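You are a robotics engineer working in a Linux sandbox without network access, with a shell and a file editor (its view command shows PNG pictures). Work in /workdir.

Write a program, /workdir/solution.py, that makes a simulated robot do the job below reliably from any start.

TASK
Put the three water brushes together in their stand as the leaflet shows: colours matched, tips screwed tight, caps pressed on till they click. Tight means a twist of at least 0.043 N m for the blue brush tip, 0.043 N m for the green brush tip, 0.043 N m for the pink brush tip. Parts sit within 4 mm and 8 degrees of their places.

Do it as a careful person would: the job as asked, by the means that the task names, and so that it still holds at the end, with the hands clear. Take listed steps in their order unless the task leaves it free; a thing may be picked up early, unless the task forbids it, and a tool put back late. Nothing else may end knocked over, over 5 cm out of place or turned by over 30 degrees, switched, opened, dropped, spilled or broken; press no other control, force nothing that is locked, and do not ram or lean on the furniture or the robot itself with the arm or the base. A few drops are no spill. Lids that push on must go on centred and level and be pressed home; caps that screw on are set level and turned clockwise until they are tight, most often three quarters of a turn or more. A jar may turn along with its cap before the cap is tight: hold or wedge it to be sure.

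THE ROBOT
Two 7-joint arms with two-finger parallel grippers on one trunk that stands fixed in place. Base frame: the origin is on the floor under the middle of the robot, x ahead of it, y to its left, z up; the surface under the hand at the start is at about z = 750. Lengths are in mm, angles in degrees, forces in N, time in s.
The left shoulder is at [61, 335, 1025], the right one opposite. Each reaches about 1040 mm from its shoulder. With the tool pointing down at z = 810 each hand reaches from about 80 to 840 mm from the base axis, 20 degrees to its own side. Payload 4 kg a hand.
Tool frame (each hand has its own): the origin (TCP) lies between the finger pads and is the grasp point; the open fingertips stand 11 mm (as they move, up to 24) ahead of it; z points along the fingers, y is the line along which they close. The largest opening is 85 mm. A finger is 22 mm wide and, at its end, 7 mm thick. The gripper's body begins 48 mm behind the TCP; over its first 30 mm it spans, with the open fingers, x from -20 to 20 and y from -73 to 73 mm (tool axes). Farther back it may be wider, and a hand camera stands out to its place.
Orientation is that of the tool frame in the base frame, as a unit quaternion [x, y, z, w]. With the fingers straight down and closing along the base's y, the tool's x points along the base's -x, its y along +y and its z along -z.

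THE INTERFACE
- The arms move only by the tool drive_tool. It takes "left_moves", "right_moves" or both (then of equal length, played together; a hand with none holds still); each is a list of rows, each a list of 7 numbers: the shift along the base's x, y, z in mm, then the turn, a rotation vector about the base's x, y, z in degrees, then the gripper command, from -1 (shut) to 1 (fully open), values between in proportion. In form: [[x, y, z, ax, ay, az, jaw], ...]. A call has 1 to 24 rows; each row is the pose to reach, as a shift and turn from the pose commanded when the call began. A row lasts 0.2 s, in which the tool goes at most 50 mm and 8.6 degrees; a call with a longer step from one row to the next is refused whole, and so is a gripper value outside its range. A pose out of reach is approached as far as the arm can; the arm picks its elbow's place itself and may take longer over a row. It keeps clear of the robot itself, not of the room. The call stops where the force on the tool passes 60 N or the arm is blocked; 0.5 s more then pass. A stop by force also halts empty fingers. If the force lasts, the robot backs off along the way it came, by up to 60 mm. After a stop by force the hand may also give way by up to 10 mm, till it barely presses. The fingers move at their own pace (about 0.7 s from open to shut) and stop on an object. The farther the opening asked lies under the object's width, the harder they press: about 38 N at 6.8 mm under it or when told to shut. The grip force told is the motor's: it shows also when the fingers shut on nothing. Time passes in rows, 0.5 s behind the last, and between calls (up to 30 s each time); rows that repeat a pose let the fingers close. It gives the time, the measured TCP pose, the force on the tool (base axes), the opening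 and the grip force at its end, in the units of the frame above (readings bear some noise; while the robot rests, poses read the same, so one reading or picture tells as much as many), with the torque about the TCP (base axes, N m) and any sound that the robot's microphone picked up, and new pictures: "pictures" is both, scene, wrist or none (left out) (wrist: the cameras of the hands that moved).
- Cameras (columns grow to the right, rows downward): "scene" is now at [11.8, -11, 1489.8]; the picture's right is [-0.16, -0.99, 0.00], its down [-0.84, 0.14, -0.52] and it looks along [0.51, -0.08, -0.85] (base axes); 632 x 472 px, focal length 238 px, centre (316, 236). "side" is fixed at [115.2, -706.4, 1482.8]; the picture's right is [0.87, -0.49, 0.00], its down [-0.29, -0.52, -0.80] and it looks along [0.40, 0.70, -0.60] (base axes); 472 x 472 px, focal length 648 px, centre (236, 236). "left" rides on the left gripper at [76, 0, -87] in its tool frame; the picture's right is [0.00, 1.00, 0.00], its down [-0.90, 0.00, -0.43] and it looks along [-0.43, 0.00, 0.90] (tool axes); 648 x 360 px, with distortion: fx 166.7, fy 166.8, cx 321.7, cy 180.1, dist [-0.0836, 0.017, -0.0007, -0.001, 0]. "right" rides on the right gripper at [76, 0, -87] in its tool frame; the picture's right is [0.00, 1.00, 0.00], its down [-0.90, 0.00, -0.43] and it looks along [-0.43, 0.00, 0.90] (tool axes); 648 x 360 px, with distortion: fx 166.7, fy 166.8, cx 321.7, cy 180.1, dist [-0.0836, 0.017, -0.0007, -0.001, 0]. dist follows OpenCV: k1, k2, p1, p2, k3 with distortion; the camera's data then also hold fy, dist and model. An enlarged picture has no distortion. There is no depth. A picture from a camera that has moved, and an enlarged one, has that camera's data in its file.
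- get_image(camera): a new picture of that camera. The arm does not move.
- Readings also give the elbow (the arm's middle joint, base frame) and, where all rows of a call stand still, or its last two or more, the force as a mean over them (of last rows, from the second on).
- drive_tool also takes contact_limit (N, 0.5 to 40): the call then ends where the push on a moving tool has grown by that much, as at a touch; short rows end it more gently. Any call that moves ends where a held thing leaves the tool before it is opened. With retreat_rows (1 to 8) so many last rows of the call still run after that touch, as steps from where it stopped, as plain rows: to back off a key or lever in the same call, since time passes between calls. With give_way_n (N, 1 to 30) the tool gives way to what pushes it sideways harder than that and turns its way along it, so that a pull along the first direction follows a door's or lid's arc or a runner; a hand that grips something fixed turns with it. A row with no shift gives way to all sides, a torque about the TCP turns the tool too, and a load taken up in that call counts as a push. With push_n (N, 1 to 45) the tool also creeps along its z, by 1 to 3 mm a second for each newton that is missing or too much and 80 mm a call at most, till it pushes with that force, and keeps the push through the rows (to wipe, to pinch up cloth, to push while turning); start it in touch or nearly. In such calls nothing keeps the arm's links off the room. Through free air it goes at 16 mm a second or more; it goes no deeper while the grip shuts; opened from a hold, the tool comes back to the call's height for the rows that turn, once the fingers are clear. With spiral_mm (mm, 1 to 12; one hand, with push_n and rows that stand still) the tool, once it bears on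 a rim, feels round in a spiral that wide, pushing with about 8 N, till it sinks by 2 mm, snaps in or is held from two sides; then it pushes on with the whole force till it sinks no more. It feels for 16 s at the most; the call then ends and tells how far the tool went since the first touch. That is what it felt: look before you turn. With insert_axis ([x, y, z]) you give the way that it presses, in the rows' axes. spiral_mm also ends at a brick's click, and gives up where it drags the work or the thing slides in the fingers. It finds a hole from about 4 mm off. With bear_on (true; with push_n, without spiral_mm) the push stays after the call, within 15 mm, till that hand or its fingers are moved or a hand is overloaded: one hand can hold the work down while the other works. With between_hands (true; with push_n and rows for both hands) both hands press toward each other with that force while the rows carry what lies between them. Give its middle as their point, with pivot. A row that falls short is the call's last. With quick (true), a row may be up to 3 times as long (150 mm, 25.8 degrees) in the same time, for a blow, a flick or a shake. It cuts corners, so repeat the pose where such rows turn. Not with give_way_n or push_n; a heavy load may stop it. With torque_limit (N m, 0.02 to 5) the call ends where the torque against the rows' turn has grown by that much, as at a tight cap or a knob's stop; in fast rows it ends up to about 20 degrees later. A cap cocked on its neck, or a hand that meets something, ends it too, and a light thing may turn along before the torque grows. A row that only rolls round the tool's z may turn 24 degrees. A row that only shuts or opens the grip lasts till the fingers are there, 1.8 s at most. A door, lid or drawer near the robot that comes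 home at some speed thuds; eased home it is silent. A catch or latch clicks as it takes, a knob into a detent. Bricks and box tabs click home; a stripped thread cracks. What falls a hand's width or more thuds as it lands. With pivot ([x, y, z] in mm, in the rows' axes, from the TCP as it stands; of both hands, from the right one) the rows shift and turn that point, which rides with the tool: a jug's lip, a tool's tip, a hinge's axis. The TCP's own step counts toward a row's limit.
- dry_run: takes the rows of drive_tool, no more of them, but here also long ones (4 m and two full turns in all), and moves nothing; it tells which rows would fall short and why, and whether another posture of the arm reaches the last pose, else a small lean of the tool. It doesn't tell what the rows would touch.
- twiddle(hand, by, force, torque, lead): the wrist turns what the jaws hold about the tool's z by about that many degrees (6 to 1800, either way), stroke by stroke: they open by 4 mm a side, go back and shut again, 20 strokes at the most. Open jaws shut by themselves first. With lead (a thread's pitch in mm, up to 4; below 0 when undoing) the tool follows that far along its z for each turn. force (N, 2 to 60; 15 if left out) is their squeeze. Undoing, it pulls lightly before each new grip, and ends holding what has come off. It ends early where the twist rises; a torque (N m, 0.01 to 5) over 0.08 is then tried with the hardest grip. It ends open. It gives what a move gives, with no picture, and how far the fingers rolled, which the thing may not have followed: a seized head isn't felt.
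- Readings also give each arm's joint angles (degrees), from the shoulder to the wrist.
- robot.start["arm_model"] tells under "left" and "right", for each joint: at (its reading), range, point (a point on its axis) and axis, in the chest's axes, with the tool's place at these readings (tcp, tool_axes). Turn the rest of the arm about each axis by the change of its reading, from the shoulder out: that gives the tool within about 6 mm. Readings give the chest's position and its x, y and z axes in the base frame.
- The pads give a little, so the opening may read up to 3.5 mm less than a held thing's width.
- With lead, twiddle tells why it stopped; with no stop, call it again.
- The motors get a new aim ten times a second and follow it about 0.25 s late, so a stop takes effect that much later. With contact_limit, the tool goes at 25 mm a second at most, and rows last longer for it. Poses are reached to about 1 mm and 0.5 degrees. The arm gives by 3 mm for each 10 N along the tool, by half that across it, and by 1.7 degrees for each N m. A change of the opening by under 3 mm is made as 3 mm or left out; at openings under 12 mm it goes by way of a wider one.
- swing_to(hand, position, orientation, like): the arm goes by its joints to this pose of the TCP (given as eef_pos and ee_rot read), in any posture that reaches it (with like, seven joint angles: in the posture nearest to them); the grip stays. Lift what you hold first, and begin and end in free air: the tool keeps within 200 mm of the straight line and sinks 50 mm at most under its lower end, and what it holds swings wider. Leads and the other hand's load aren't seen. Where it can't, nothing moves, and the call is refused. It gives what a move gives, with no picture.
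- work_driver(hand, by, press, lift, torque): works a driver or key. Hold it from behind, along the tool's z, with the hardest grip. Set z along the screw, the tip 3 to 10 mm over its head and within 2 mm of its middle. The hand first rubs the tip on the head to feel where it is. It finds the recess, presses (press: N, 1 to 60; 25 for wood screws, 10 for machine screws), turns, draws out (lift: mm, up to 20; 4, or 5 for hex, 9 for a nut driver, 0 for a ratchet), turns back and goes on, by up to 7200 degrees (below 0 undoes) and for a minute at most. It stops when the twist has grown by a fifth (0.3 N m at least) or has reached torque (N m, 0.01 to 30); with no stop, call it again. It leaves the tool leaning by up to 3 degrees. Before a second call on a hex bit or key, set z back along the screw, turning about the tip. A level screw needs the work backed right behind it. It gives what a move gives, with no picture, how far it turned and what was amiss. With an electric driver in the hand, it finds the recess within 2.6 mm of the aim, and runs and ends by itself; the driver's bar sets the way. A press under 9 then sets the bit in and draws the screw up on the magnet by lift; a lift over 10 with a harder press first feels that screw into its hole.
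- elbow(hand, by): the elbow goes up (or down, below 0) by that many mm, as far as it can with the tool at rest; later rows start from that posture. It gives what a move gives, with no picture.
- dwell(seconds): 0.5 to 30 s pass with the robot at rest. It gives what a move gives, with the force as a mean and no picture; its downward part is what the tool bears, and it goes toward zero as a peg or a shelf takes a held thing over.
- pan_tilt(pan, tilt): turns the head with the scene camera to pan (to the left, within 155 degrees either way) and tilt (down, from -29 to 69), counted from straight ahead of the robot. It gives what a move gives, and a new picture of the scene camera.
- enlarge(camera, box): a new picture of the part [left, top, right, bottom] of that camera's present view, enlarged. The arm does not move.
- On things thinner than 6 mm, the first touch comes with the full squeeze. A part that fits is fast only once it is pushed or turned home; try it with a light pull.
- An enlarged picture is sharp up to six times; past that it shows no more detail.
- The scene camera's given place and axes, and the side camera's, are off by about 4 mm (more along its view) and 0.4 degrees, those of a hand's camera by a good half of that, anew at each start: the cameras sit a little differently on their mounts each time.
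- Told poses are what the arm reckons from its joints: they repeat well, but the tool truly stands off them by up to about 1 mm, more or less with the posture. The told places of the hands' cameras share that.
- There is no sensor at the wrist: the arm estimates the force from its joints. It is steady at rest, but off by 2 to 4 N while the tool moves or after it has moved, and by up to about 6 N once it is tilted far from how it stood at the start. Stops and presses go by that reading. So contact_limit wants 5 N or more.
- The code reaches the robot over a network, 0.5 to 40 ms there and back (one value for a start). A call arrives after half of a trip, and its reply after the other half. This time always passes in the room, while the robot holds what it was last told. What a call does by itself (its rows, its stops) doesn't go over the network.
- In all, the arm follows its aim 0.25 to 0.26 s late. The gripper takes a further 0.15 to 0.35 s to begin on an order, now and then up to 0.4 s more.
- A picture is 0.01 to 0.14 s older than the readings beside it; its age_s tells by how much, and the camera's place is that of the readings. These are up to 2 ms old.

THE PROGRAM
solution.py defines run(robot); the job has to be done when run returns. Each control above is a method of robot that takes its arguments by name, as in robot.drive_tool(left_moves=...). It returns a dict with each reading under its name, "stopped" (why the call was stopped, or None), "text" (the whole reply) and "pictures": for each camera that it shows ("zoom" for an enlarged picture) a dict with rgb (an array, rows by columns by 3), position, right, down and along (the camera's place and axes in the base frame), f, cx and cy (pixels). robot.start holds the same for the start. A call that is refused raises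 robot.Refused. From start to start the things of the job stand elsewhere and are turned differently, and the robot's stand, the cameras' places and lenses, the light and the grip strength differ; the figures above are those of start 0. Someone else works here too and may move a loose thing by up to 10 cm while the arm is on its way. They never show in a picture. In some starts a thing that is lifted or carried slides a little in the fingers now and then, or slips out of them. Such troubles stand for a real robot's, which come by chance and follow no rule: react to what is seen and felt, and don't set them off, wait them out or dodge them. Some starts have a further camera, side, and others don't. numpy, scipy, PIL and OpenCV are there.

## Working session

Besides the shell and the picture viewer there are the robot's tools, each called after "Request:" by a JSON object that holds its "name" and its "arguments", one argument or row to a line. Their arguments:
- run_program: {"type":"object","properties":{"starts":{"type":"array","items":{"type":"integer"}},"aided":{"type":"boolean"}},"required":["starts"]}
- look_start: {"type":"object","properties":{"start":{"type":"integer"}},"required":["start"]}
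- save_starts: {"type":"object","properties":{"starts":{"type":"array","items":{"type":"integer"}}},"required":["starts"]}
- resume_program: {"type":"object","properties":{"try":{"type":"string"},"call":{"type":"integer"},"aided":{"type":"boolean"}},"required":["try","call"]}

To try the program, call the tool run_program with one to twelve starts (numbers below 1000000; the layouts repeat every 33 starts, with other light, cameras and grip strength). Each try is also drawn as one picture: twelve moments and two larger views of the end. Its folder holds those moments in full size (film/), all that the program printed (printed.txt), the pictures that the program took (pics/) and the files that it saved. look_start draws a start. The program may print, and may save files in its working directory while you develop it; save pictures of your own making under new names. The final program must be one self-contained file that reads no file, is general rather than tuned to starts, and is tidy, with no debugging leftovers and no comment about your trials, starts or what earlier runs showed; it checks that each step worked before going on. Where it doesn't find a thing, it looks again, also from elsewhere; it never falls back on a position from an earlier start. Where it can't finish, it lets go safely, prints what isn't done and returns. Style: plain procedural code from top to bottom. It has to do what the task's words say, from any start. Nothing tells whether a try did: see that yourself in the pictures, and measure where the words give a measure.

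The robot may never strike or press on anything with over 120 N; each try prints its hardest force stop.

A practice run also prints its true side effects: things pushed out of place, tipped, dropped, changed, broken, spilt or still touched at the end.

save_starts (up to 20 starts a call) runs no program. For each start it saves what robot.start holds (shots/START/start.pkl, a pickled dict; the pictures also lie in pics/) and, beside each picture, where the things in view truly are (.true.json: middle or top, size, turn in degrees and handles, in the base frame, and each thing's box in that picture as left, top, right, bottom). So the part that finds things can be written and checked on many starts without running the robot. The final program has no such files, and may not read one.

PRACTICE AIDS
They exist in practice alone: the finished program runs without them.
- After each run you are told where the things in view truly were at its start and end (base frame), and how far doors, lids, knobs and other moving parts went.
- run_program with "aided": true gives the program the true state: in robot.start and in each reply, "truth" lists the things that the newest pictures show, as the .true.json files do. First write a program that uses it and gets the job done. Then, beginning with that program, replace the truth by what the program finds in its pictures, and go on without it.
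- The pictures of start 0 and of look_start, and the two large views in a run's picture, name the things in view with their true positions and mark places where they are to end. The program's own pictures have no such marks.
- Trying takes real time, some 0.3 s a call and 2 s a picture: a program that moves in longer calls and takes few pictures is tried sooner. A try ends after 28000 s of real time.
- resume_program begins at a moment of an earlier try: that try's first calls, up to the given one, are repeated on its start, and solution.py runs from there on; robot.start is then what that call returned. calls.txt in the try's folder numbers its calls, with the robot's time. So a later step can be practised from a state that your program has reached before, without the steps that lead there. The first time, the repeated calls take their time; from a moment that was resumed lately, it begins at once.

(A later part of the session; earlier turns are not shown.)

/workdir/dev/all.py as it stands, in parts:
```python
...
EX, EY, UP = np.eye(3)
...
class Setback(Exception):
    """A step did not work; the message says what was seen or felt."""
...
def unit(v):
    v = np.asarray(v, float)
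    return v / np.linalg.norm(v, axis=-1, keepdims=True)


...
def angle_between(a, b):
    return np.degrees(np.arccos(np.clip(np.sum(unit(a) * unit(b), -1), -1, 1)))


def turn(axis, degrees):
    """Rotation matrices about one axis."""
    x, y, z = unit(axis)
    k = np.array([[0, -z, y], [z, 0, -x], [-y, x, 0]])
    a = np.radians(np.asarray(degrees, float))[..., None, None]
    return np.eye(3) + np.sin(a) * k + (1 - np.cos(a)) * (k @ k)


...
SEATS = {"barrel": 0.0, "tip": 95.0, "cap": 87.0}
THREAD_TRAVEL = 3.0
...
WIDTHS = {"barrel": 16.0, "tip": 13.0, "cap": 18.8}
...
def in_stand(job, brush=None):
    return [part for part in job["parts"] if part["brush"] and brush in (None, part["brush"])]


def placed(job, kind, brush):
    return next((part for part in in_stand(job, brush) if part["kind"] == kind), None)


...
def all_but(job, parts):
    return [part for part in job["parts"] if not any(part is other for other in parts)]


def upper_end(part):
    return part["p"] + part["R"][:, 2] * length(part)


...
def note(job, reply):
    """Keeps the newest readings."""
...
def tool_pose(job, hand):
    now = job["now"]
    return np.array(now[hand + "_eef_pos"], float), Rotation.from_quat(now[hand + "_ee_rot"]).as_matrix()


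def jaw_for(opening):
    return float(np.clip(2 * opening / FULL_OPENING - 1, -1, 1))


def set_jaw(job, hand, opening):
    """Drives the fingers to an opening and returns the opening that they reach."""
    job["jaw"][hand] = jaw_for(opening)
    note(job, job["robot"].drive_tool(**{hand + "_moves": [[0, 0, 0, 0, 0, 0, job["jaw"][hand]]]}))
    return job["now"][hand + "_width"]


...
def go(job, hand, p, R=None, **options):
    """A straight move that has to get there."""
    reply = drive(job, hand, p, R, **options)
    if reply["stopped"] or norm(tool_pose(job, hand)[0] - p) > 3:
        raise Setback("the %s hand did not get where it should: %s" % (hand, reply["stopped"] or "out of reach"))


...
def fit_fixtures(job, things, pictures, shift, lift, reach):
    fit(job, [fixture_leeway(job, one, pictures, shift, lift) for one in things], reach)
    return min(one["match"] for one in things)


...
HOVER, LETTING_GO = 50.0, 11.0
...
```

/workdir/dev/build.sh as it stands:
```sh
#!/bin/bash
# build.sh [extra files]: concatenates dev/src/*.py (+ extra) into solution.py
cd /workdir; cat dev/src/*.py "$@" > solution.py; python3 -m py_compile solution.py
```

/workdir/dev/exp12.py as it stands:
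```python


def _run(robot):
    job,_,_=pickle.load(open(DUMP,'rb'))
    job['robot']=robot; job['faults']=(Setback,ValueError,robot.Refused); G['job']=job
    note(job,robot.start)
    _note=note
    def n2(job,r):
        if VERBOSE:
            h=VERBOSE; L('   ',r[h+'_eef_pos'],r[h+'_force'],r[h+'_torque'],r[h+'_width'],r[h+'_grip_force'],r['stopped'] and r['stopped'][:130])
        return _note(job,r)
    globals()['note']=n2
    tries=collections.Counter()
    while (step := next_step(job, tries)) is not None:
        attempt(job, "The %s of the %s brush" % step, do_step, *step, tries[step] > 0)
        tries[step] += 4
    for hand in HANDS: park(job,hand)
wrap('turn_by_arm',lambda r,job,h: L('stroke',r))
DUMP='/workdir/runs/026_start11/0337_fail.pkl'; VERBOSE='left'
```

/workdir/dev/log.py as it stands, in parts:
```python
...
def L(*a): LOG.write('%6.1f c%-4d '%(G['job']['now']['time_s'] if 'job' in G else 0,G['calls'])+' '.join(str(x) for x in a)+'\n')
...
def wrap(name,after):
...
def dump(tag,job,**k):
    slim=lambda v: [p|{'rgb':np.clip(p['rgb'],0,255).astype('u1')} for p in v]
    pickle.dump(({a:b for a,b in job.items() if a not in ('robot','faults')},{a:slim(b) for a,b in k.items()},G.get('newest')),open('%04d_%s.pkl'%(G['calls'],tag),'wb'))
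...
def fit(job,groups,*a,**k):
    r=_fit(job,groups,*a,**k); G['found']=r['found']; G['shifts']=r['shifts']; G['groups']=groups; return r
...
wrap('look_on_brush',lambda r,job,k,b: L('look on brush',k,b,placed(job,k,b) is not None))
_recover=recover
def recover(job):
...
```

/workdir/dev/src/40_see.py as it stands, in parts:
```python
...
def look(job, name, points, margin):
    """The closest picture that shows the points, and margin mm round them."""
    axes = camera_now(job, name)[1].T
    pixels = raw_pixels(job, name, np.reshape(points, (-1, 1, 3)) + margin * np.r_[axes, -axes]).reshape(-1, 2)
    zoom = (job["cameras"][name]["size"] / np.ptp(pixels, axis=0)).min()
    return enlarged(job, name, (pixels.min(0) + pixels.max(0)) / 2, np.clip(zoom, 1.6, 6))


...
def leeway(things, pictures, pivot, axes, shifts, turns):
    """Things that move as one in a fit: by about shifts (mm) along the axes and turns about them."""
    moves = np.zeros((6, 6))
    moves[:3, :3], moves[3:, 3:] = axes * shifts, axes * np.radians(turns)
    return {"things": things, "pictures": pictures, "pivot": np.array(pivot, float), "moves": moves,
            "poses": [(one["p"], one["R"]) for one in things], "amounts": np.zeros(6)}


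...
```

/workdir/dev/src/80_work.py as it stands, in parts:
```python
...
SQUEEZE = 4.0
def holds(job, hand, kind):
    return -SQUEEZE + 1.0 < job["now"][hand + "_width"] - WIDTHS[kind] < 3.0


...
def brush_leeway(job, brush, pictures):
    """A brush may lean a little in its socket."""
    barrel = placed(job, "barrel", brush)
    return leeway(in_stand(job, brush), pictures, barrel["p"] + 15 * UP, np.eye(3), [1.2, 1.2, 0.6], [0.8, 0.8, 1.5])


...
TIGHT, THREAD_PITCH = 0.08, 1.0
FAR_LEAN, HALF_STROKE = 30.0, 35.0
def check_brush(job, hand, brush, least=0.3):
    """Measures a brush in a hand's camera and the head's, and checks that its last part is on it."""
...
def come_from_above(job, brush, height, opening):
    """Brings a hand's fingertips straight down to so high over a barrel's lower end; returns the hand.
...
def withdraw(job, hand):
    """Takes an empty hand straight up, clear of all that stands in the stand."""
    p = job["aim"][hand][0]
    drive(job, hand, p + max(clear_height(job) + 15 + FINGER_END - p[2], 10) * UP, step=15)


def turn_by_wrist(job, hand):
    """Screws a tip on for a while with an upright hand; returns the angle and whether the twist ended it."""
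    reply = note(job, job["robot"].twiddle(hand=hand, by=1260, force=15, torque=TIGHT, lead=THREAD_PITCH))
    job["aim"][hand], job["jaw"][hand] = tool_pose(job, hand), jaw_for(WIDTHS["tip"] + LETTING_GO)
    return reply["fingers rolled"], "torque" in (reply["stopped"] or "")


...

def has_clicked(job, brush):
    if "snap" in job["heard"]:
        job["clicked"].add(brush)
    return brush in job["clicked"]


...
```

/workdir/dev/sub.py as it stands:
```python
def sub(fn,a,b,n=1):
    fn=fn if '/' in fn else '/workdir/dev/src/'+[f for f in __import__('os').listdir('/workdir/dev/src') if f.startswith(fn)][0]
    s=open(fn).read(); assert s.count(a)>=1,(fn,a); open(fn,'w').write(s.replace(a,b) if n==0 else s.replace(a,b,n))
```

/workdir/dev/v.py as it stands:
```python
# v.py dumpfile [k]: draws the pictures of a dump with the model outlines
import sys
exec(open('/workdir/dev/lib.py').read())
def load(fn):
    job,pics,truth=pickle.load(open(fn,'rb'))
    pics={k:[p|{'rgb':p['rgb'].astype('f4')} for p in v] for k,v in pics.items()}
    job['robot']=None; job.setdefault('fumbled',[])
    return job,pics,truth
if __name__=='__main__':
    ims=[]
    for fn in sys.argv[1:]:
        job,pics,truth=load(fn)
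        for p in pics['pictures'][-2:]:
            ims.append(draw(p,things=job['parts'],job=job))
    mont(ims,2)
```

```bash
cd /workdir; cut -c14-160 runs/029_start11/log.txt
```

```text
 check green ['0.77', '0.68'] err[-0.09  0.81  0.38] tilt 0/0
green 0 a 69.9 g 20.2 tz [14.52 15.21  1.98  3.63] dT [ 0.16 -0.02  0.12] dF [-0.7  1.6  1.7] 
green 1 a 69.9 g 16.5 tz [13.92 11.11 11.81 11.75] dT [-0.01 -0.01 -0.01] dF [ 0.   0.  -0.2] 
green 2 a 69.8 g 21.0 tz [21.93 18.56 19.95 18.86] dT [-0.01  0.01 -0.  ] dF [0. 0. 0.] 
green 3 a 70.1 g 17.2 tz [14.57 15.74 14.36 14.36] dT [0.   0.03 0.01] dF [0.4 0.1 0.1] 
green 4 a 70.0 g 20.4 tz [-1.02  0.02 12.95 13.63] dT [-0.07 -0.02 -0.14] dF [ 0.  -0.4  0.1] 
green 5 a 69.8 g 16.9 tz [25.16 24.27 21.35 22.39] dT [ 0.03 -0.01  0.02] dF [0.  0.2 0. ] 
green 6 a 70.0 g 19.9 tz [15.83 17.36 13.86 13.09] dT [ 0.05 -0.05  0.04] dF [0.  0.6 0.3] 
green 7 a 70.1 g 17.3 tz [-4.35 -0.75 -0.15  0.41] dT [-0.    0.01 -0.01] dF [ 0.  -0.1  0. ] 
green 8 a 69.7 g 20.7 tz [13.59 13.65 15.71 15.45] dT [-0.19  0.07 -0.02] dF [ 0.5  0.3 -0.5] 
green 9 a 69.8 g 20.1 tz [-0.7   2.27  3.75  3.29] dT [-0.02  0.06 -0.01] dF [ 0.4 -0.5 -0.1] 
green 10 a 69.9 g 20.1 tz [ 7.03  6.07 13.82 13.2 ] dT [-0.17  0.09 -0.07] dF [ 1.   2.6 -1. ] 
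green 11 a 70.3 g 16.6 tz [10.97 10.78 11.12 12.16] dT [-0.   -0.03 -0.01] dF [0.1 0.  0. ] 
green 12 a 69.8 g 16.8 tz [2.58 9.71 8.73 8.26] dT [0.03 0.02 0.01] dF [ 0.   0.  -0.2] 
green 13 a 70.2 g 20.4 tz [-1.53  0.64  2.5   2.92] dT [ 0.1   0.09 -0.02] dF [ 0.6 -0.3  0. ] 
green 14 a 69.8 g 17.4 tz [16.05 16.35 16.22 16.05] dT [ 0.01 -0.01  0.  ] dF [0.  0.2 0. ] 
green 15 a 70.0 g 18.9 tz [12.49 11.07 15.86 15.39] dT [ 0.07  0.13 -0.04] dF [ 2.  -1.6 -0.2] 
green 16 a 69.8 g 19.1 tz [ -8.77 -10.39  -3.85  -3.9 ] dT [-0.09  0.15 -0.06] dF [ 0.  -1.6 -0.4] 
green 17 a 70.0 g 17.6 tz [-5.96 -5.26 15.09 13.  ] dT [-0.34  0.05 -0.18] dF [ 2.7 -0.4  1.3] 
 check pink ['0.75', '0.76'] err[0.36 0.81 1.15] tilt 0/0
pink 0 a 69.9 g 20.4 tz [-5.13 -5.37 -3.37 -2.09] dT [-0.02  0.02 -0.03] dF [ 0.1 -0.1  0.2] 
pink 1 a 70.1 g 17.0 tz [-6.05 -4.32 -2.47 -2.32] dT [ 0.12  0.15 -0.02] dF [-0.5  0.  -1.5] 
pink 2 a 69.9 g 21.8 tz [-8.59 -6.13 -4.6  -4.36] dT [-0.01 -0.01 -0.02] dF [ 0.  -0.2  0. ] 
pink 3 a 69.9 g 17.4 tz [-9.6  -8.24  1.51  1.94] dT [ 0.   -0.01 -0.1 ] dF [ 0.2 -0.4 -0.1] 
pink 4 a 70.1 g 20.5 tz [ 7.77 10.68 10.7  11.6 ] dT [-0.04  0.01 -0.01] dF [-0.4  0.  -0.1] 
pink 5 a 70.0 g 17.1 tz [-2.57 -2.1   1.03  0.61] dT [-0.05 -0.03 -0.03] dF [-0.1 -0.3  0.2] 
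pink 6 a 70.2 g 21.4 tz [5.6  4.21 4.15 3.93] dT [0.   0.04 0.  ] dF [0.1 0.  0.2] 
pink 7 a 70.2 g 20.4 tz [0.08 1.24 3.48 4.15] dT [-0.05  0.01 -0.03] dF [-0.4 -0.6  0. ] 
pink 8 a 70.3 g 20.3 tz [-5.89 -3.23 -3.07 -2.21] dT [-0.04 -0.08 -0.01] dF [ 0.  -0.6  2.3] 
pink 9 a 69.9 g 16.9 tz [0.53 2.01 1.56 1.52] dT [0.03 0.01 0.  ] dF [-0.2  0.  -0.1] 
pink 10 a 70.3 g 17.0 tz [-2.66 -2.23 -2.89 -4.24] dT [0.01 0.02 0.02] dF [ 0.   0.1 -0.1] 
pink 11 a 70.2 g 16.8 tz [10.98 15.08 15.78 14.92] dT [-0.02 -0.02  0.  ] dF [ 0.  -0.2 -0.1] 
pink 12 a 70.1 g 17.2 tz [-4.4  -4.73 -2.99 -2.99] dT [-0.03  0.03 -0.02] dF [-0.1  0.1  1.1] 
pink 13 a 70.1 g 20.5 tz [-17.15 -14.74 -13.26 -13.9 ] dT [-0.04 -0.02 -0.01] dF [-0.2 -0.2  0.1] 
pink 14 a 69.9 g 17.3 tz [ 9.86 10.6  10.32 10.32] dT [0.02 0.02 0.  ] dF [0.4 0.  0. ] 
pink 15 a 70.1 g 17.8 tz [-3.99 -4.3   5.57  5.56] dT [-0.05  0.18 -0.1 ] dF [ 0.4 -1.6  3. ] 
pink 16 a 70.0 g 17.9 tz [-14.63 -16.82   1.27   0.4 ] dT [-0.32 -0.08 -0.17] dF [ 1.  -1.2  1.3] 
pink 17 a 70.0 g 20.7 tz [ -9.27 -11.68  -7.1   -7.34] dT [ 0.13 -0.28 -0.04] dF [-2.3 -4.6  0.5] 
```

```bash
cd /workdir; cat > /tmp/e.py <<'EOF'
exec(open('/workdir/dev/sub.py').read())
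s=open('/workdir/dev/src/80_work.py').read()
a=s.index('def turn_by_wrist'); b=s.index('def has_clicked')
s=s[:a]+'''def screw_by_wrist(job, hand, brush):
    """Screws a tip on with an upright hand till it withstands the twist that makes it tight."""
    for _ in range(8):
        reply = note(job, job["robot"].twiddle(hand=hand, by=1260, force=15, torque=TIGHT, lead=THREAD_PITCH))
        job["aim"][hand], job["jaw"][hand] = tool_pose(job, hand), jaw_for(WIDTHS["tip"] + LETTING_GO)
        job["turned"][brush] += reply["fingers rolled"]
        if "torque" in (reply["stopped"] or "") and abs(reply["fingers rolled"]) < 40:
            break
    else:
        raise Setback("the tip does not get tight")
    if job["turned"][brush] < 270:
        raise Setback("the tip sticks before it is screwed down")
    withdraw(job, hand)


def thread_left(job, hand, brush):
    """How far a tip is seen to stand over its barrel's collar."""
    barrel, tip = placed(job, "barrel", brush), placed(job, "tip", brush)
    fit_fixtures(job, [job["stand"]], [look(job, hand, job["stand"]["p"], 110)], 3, 0, 5)
    pictures = [look(job, name, [tip["p"] - 30 * UP, upper_end(tip)], 20) for name in (hand, "scene")]
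    fit(job, [brush_leeway(job, brush, pictures)], 4.0)
    fit(job, [leeway([tip], pictures, tip["p"], barrel["R"], [0.1, 0.1, 2], [0, 0, 0]),
              leeway([barrel], pictures, tip["p"], barrel["R"], [0.1, 0.1, 2], [0, 0, 0])], 3.0, 4, 1.0)
    return (tip["p"] - barrel["p"]) @ barrel["R"][:, 2] - SEATS["tip"] + THREAD_TRAVEL


def screw_by_arm(job, hand, brush):
    """Screws a tip on with strokes of a leaning hand, down its whole thread and on till the pads slip on it.

    The friction of the moving arm hides the twist, so it is the tip's height that is checked.
    """
    p, R = job["aim"][hand]
    enough = max(job["turned"][brush], 360 * THREAD_TRAVEL / THREAD_PITCH) + 4 * HALF_STROKE
    while job["turned"][brush] <= enough:
        go(job, hand, p, turn(UP, HALF_STROKE) @ R)
        set_jaw(job, hand, WIDTHS["tip"] - SQUEEZE)
        if not holds(job, hand, "tip"):
            raise Setback("the fingers missed the tip")
        go(job, hand, p, turn(UP, -HALF_STROKE) @ R)
        set_jaw(job, hand, WIDTHS["tip"] + LETTING_GO)
        job["turned"][brush] += 2 * HALF_STROKE
    go(job, hand, p, R)
    withdraw(job, hand)
    go(job, hand, job["aim"][hand][0] - 140 * unit(R[:, 2] * [1, 1, 0]))
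    if thread_left(job, hand, brush) > 1.0:
        raise Setback("the tip is not screwed down yet")


def screw_tight(job, brush):
    barrel, tip = placed(job, "barrel", brush), placed(job, "tip", brush)
    hand = come_from_above(job, brush, SEATS["tip"] + 1.6, WIDTHS["tip"] + LETTING_GO)
    if angle_between(tool_pose(job, hand)[1][:, 2], -UP) < FAR_LEAN / 2:
        screw_by_wrist(job, hand, brush)
    else:
        screw_by_arm(job, hand, brush)
    tip["p"] = barrel["p"] + (SEATS["tip"] - THREAD_TRAVEL) * barrel["R"][:, 2]
    check_brush(job, hand, brush)


'''+s[b:]
open('/workdir/dev/src/80_work.py','w').write(s)
s=open('/workdir/dev/exp12.py').read()
s=s.replace("wrap('turn_by_arm',lambda r,job,h: L('stroke',r))","""wrap('thread_left',lambda r,job,h,b: (L('thread left',b,r),dump('thread',job,pictures=G['pics'][-2:])))
_sba=screw_by_arm
def screw_by_arm(job,hand,brush):
    p,R=job['aim'][hand]; withdraw(job,hand); q=job['aim'][hand][0]
    go(job,hand,q-140*unit(R[:,2]*[1,1,0])); thread_left(job,hand,brush); go(job,hand,q); go(job,hand,p,step=5)
    _sba(job,hand,brush)""").replace("VERBOSE='left'","VERBOSE=None")
open('/workdir/dev/exp12.py','w').write(s)
EOF
python3 /tmp/e.py; dev/build.sh dev/log.py dev/exp12.py
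```

```text
(no output)
```

Request:
{"name": "resume_program", "arguments": {
  "try": "026_start11",
  "call": 337,
  "aided": true
}}

```text
start 11: the program ran to its end; ended at 1181 s after 347 calls; force stops 0; side effects: none; picture: runs/030_start11/film.png
truly, at the start (base frame, mm): water brush stand middle [704.0, 50.0, 780.0], turned -50.0 degrees; blue brush barrel middle [601.0, -42.0, 770.0], turned 135.0 degrees; green brush barrel middle [636.0, -7.0, 770.0], turned 135.0 degrees; pink brush barrel middle [565.0, -77.0, 770.0], turned 135.0 degrees; blue brush tip middle [745.0, 105.0, 769.0], turned -36.0 degrees; water brush cap middle [828.0, -41.0, 771.0], turned -27.0 degrees; green brush tip middle [373.0, 36.0, 755.0], turned -114.0 degrees; water brush cap middle [713.0, -59.0, 771.0], turned 178.0 degrees; pink brush tip middle [434.0, 17.0, 768.0], turned 131.0 degrees; water brush cap middle [517.0, 35.0, 771.0], turned -149.0 degrees; water brush drawing board middle [718.0, 81.0, 762.0], turned -45.0 degrees
truly, at the end (base frame, mm): water brush stand middle [700.0, 49.0, 780.0], turned -51.0 degrees; blue brush barrel middle [659.0, 100.0, 818.0], turned 38.0 degrees; green brush barrel middle [700.0, 49.0, 818.0], turned 37.0 degrees; pink brush barrel middle [740.0, -2.0, 818.0], turned 37.0 degrees; blue brush tip middle [659.0, 100.0, 879.0], turned -111.0 degrees; water brush cap middle [659.0, 100.0, 884.0], turned 68.0 degrees; green brush tip middle [700.0, 49.0, 881.0], turned -126.0 degrees; water brush cap middle [700.0, 49.0, 884.0], turned 154.0 degrees; pink brush tip middle [740.0, -2.0, 883.0], turned -82.0 degrees; water brush cap middle [740.0, -2.0, 884.0], turned 174.0 degrees
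robot time 1181, cpu 22, calls 347
```

```bash
cd /workdir; cut -c1-200 runs/030_start11/log.txt
```

```text
 597.0 c8     check green ['0.78', '0.68'] err[-0.1  0.9  0.4] tilt 0/0
 606.1 c15   thread left green 2.4008819189083113
 770.7 c95   thread left green -0.7445740863939676
 770.7 c97    check green ['0.78', '0.74'] err[-2.5  0.2  4.5] tilt 2/0
 770.7 c97   DONE tip green
 776.3 c103   check pink ['0.75', '0.76'] err[0.1 0.8 1.1] tilt 0/0
 785.2 c110  thread left pink 2.5960383216596625
 951.2 c190  thread left pink -0.01690951061259227
 951.2 c192   check pink ['0.78', '0.74'] err[-1.8  1.2  3.9] tilt 1/0
 951.2 c192  DONE tip pink
 954.9 c195  examine cap 0.80 err[-0.2  1.1  1. ] tilt 86/90
 954.9 c195  plan cap left t20 r-8 f-1 s16 b4.0 o13 132
 965.5 c201   second look cap 0.79 err[-0.2  1.4  0.7] tilt 89/90 [0.1 0.3 0.1]
 965.5 c201   revised t20 r-8 f-1 s16 b4.0 o13
 974.4 c207  taken cap w 18.5 f 18.6 [ 9.8 -0.  28.2] [-9.4  0.  -3.4]
 982.7 c214   watch m 0.79 0.61 off [-64.7   7.8  72.5] grip [ 9.1 -0.2 27.2] [-9.5  0.2 -3.2] err[0.1 0.8 1.3] tilt 2/3 | tgt err[-0.5  0.6  2.9] tilt 2/0 scene [-0.2  0.5 -0.5] [102, 28, 67, 0]
 985.2 c218   watch m 0.75 0.64 off [-1.6 -0.7 56.9] grip [ 9.1  0.  27.1] [-9.5  0.2 -3.1] err[-0.5  1.1  1.1] tilt 0/1 | tgt err[0.4 1.3 1.2] tilt 1/0 scene [ 0.7  0.7 -0.8] [106, 40, 62, 36]
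 991.2 c222   watch m 0.67 0.80 off [ 0.1  0.6 -1.1] grip [ 9.3  0.1 27.4] [-9.5  0.2 -3.1] err[-0.   1.2  1.5] tilt 0/0 | tgt err[0.5 1.  1.6] tilt 1/0 scene [-0.   0.6 -0.1] [153, 52, 60, 19]
 994.4 c224  set on green
1002.2 c232   check green ['0.76', '0.00', '0.70'] err[0.  0.8 2.6] tilt 0/0
1005.5 c235     drive_tool  stopped in row 9 (left hand): touch  [700.6, 49.4, 942.2] [2.6, -0.2, 3.1] 0.0
1008.1 c236     drive_tool 18   [702.2, 47.8, 941.3] [0.7, 0.7, 18.0] 0.0
1010.2 c237     drive_tool 28  snap [703.9, 46.4, 939.6] [0.8, 0.1, 27.1] 0.0
1013.5 c240   check green ['0.76', '0.00', '0.73'] err[-0.4  0.8  3.5] tilt 0/0
1013.5 c240  DONE cap green
1019.5 c245  examine cap 0.54 err[0.2 0.9 0.9] tilt 90/90
1019.5 c245  plan cap right t40 r0 f1 s32 b7.0 o13 120
1045.7 c254   second look cap 0.66 err[-0.3 -0.4  0.4] tilt 90/90 [-0.7 -1.2 -0.4]
1045.7 c254   revised t40 r0 f1 s32 b8.0 o13
1054.5 c260  taken cap w 18.8 f 19.7 [-19.2   0.   40.2] [ 7.6  0.  -6.5]
1063.7 c267   watch m 0.81 0.66 off [-51.8 -37.2  84.4] grip [-18.2   0.   40.1] [ 7.6  0.  -6.5] err[ 0.9 -1.2  1.1] tilt 1/1 | tgt err[ 1.3 -0.3 -0.3] tilt 1/0 scene [0. 0. 0.] [198, 41, 0, 0]
1066.6 c271   watch m 0.87 0.71 off [-0.   0.  51.5] grip [-17.1   0.1  40.2] [ 7.6  0.  -6.5] err[ 0.9 -1.   1.2] tilt 0/0 | tgt err[ 1.3 -0.8 -0.3] tilt 0/0 scene [0. 0. 0.] [190, 37, 0, 0]
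1072.2 c275   watch m 0.84 0.64 off [0.4 0.3 0.9] grip [-17.4   0.2  39.7] [ 7.6  0.  -6.5] err[ 0.1 -0.7  1.7] tilt 0/0 | tgt err[ 0.2 -0.9 -0.2] tilt 0/0 scene [0. 0. 0.] [197, 22, 0, 0]
1076.2 c277  set on blue
1095.8 c286   check blue ['0.80', '0.00', '0.78'] err[0.5 0.8 1. ] tilt 0/0
1099.8 c289     drive_tool  stopped in row 9 (left hand): touch  [659.9, 100.4, 940.0] [0.9, 0.4, 2.6] 0.0
1102.3 c290     drive_tool 18   [660.7, 99.4, 939.1] [-0.3, 1.3, 17.6] 0.0
1104.5 c291     drive_tool 28  snap [662.4, 98.4, 937.6] [0.2, 0.5, 27.3] 0.0
1107.7 c294   check blue ['0.78', '0.00', '0.77'] err[0.  0.5 1.9] tilt 0/0
1107.7 c294  DONE cap blue
1112.7 c299  examine cap 0.69 err[-0.2  0.1  1.2] tilt 87/90
1112.7 c299  plan cap right t30 r0 f1 s32 b8.0 o13 88
1127.1 c306   second look cap 0.68 err[-0.2  0.2  1. ] tilt 90/90 [-0.   0.1 -0.2]
1127.1 c306   revised t30 r0 f1 s32 b8.0 o13
1136.2 c312  taken cap w 18.8 f 20.1 [-24.5   0.   36. ] [ 8.7 -0.  -5. ]
1143.9 c319   watch m 0.74 0.79 off [ 48.3 -36.5  81.9] grip [-22.4  -0.1  35.3] [ 8.6  0.  -5. ] err[ 0.1 -1.   2.1] tilt 1/1 | tgt err[ 1.4 -0.5  2.2] tilt 0/0 scene [ 1.8 -1.1 -0. ] [196, 10, 83, 5
1146.8 c323   watch m 0.74 0.83 off [ 0.8 -0.2 58.6] grip [-23.    0.2  35.2] [ 8.7  0.  -5. ] err[ 0.9 -0.7  2.2] tilt 0/1 | tgt err[ 0.9 -0.5  1.6] tilt 0/0 scene [ 0.8 -1.   0.7] [174, 41, 84, 55]
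1152.7 c327   watch m 0.79 0.80 off [ 0.3  0.4 -0.8] grip [-23.3   0.3  35.8] [ 8.7  0.  -5. ] err[ 0.9 -1.   1.5] tilt 0/0 | tgt err[ 0.6 -1.1  1.3] tilt 0/0 scene [ 0.2 -0.9  0.7] [191, 32, 78, 38]
1156.0 c329  set on pink
1162.8 c337   check pink ['0.76', '0.00', '0.65'] err[-0.7 -0.1  2.2] tilt 0/0
1168.5 c341     drive_tool 18   [743.6, -0.7, 939.7] [-0.4, -0.7, 17.5] 0.0
1170.6 c342     drive_tool 28  snap [746.3, 0.7, 938.6] [-1.7, -0.8, 27.3] 0.0
1173.8 c345   check pink ['0.76', '0.00', '0.66'] err[-0.3 -0.1  3.1] tilt 0/0
1173.8 c345  DONE cap pink
```

```bash
cd /workdir; grep -h -B2 "snap" runs/026_start16/log.txt runs/026_start18/log.txt | cut -c1-140 | head -24; cat > /tmp/e.py <<'EOF'
exec(open('/workdir/dev/sub.py').read())
s=open('/workdir/dev/src/80_work.py').read()
a=s.index('def thread_left'); b=s.index('def screw_by_arm')
s=s[:a]+'''def thread_left(job, hand, brush):
    """How far a tip is seen to stand over its barrel's collar."""
    fit_fixtures(job, [job["stand"]], [look(job, hand, job["stand"]["p"], 110)], 3, 0, 5)
    barrel, tip = placed(job, "barrel", brush).copy(), placed(job, "tip", brush).copy()
    others = job | {"parts": all_but(job, in_stand(job, brush))}
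    pictures = [look(job, name, [tip["p"] - 30 * UP, upper_end(tip)], 20) for name in (hand, "scene")]
    fit(others, [leeway([barrel, tip], pictures, barrel["p"], np.eye(3), [1.2, 1.2, 0.6], [0.8, 0.8, 1.5])], 4.0)
    fit(others, [leeway([one], pictures, tip["p"], barrel["R"], [0.1, 0.1, 2], [0, 0, 0]) for one in (tip, barrel)], 3.0, 4, 1.0)
    return (tip["p"] - barrel["p"]) @ barrel["R"][:, 2] - SEATS["tip"] + THREAD_TRAVEL


'''+s[b:]
open('/workdir/dev/src/80_work.py','w').write(s)
sub('/workdir/dev/log.py',"_recover=recover","wrap('thread_left',lambda r,job,h,b: L('thread left',b,r))\n_recover=recover")
EOF
python3 /tmp/e.py; dev/build.sh dev/log.py; grep -h "PRINT\|SETBACK" runs/026_start17/log.txt | cut -c1-200
```

```text
 760.5 c331  set on green
 766.5 c339   check green ['0.74', '0.00', '0.85'] err[-0.7 -0.2  1.2] tilt 0/0
 772.0 c343     drive_tool 18  snap [470.5, 151.4, 937.8] [-1.7, -0.7, 17.2] 0.0
--
 835.1 c393     drive_tool  stopped in row 9 (left hand): touch  [468.9, 214.8, 939.4] [0.7, -2.2, 0.5] 0.0
 837.6 c394     drive_tool 18   [470.7, 214.1, 938.3] [-0.1, -1.7, 18.7] 0.0
 839.7 c395     drive_tool 28  snap [471.8, 212.8, 936.8] [-1.3, -1.9, 28.6] 0.0
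--
 899.9 c443   check pink ['0.80', '0.00', '0.82'] err[-1.9 -0.6  1.5] tilt 0/0
 903.2 c446     drive_tool  stopped in row 9 (right hand): touch  [468.7, 85.0, 939.8] [-1.1, -0.4, 1.8] 0.0
 905.8 c447     drive_tool 18  snap [469.2, 86.1, 937.7] [-2.3, -0.8, 18.7] 0.0
--
 743.2 c340   check green ['0.79', '0.00', '0.80'] err[ 0.7 -0.2  0.7] tilt 0/0
 746.5 c343     drive_tool  stopped in row 9 (left hand): touch  [521.8, 49.3, 939.9] [0.9, 0.0, 3.1] 0.0
 749.0 c344     drive_tool 18  snap [522.6, 48.1, 937.8] [0.6, 0.5, 17.7] 0.0
--
 801.1 c380  set on blue
 807.2 c388   check blue ['0.75', '0.00', '0.85'] err[-0.9  0.5  1. ] tilt 0/0
 812.8 c392     drive_tool 18  snap [520.4, 116.9, 937.2] [0.8, -0.3, 18.1] 0.0
--
 866.7 c440     drive_tool  stopped in row 9 (right hand): touch  [520.0, -14.0, 939.5] [0.7, -1.2, 0.3] 0.0
 869.3 c441     drive_tool 18   [520.3, -13.1, 938.2] [0.5, -1.5, 17.4] 0.0
 871.4 c442     drive_tool 28  snap [521.7, -11.3, 937.0] [-1.0, -0.6, 29.6] 0.0
  87.2 c60   examine SETBACK the blue barrel is not where it was seen
  87.2 c60   PRINT The barrel of the blue brush: the blue barrel is not where it was seen.
 161.9 c107  check_brush SETBACK the blue barrel is not in its place
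1082.0 c533  PRINT All three brushes are together.
```

```bash
cd /workdir; grep -v "watch m" runs/026_start17/log.txt | cut -c1-170 | sed -n 1,34p; python3 dev/v.py runs/026_start17/0060_fail.pkl
```

```text
  13.3 c16    find stand True ('0.51', 'err[6.2 6.1 0. ] tilt 0/0')
  20.9 c21    find stand True ('0.82', 'err[-0.6  1.1 -0.1] tilt 0/0')
  20.9 c21   survey missing [('cap', None)] board z 761.9 err[-0.6  1.1  0.1] tilt 0/0
  39.6 c24   examine green barrel 0.84 err[-1.1 -0.3  0.3] tilt 90/90
  39.6 c24   plan green barrel right t20 r0 f1 s60 b6.0 o8 139
  50.6 c30    second look green barrel 0.84 err[-0.5  0.4 -0.5] tilt 90/90 [ 0.6  0.6 -0.3]
  50.6 c30    revised t20 r0 f1 s60 b5.0 o8
  59.3 c36   taken green barrel w 16.1 f 18.3 [-52.9   0.   42.4] [ 9.4  0.  -3.4]
  72.6 c49      drive_tool  stopped in row 13 (right hand): touch  [469.5, 30.2, 832.4] [2.0, -0.7, 5.5] 16.1
  79.0 c53   set on green
  79.0 c55    check green ['0.81'] err[-0.6  0.6 -0.5] tilt 0/0
  79.0 c55   DONE barrel green
  87.2 c60   examine SETBACK the blue barrel is not where it was seen
  87.2 c60   PRINT The barrel of the blue brush: the blue barrel is not where it was seen.
  94.0 c65   examine pink barrel 0.83 err[-1.2  0.   0.3] tilt 91/90
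  94.0 c65   plan pink barrel right t20 r0 f1 s60 b6.0 o13 126
 106.8 c71    second look pink barrel 0.83 err[-0.3  0.2 -0.5] tilt 90/90 [ 1.   0.1 -0.7]
 106.8 c71    revised t20 r0 f1 s60 b5.0 o13
 115.6 c77   taken pink barrel w 16.1 f 17.9 [-52.5  -0.   43.1] [ 9.4 -0.  -3.5]
 118.9 c78   REFUSED swing_to it found no way there; nothing moved [ -2.7  33.7 -68.9 123.7  70.2  32.9 104.8] [ -0.   24.3 -21.2 123.6 105.9 -33.7  44.7]
 118.9 c78   REFUSED swing_to it found no way there; nothing moved [ -2.7  33.7 -68.9 123.7  70.2  32.9 104.8] [ -0.3  25.3 -26.1 123.7 102.5 -27.   50.6]
 118.9 c78   REFUSED swing_to it found no way there; nothing moved [ -2.7  33.7 -68.9 123.7  70.2  32.9 104.8] [ -0.6  26.3 -30.9 123.7  99.  -20.2  56.5]
 118.9 c78   REFUSED swing_to it found no way there; nothing moved [ -2.7  33.7 -68.9 123.7  70.2  32.9 104.8] [ -0.9  27.3 -35.8 123.7  95.6 -13.5  62.4]
 118.9 c78   REFUSED swing_to it found no way there; nothing moved [ -2.7  33.7 -68.9 123.7  70.2  32.9 104.8] [ -1.2  28.3 -40.7 123.7  92.1  -6.7  68.3]
 120.0 c79   REFUSED swing_to it found no way there; nothing moved [ -2.7  33.8 -68.9 123.7  70.2  32.9 104.8] [-12.2  23.9 -39.1 130.5  88.  -25.1  76.4]
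 120.0 c79   REFUSED swing_to it found no way there; nothing moved [ -2.7  33.8 -68.9 123.7  70.2  32.9 104.8] [-11.3  24.9 -42.1 129.8  86.2 -19.3  79.2]
 137.8 c93      drive_tool  stopped in row 13 (right hand): touch  [469.4, -35.8, 832.5] [0.7, -0.4, 4.7] 16.1
 145.2 c97   set on pink
 145.2 c99    check pink ['0.81'] err[-0.7  1.  -0.3] tilt 0/0
 145.2 c99   DONE barrel pink
 161.9 c107  check_brush SETBACK the blue barrel is not in its place
 161.9 c107  look on brush barrel blue False
 165.9 c116  re-survey missing [('cap', None)]
 178.2 c120  examine blue barrel 0.85 err[-0.3  0.5  0.6] tilt 90/90
```

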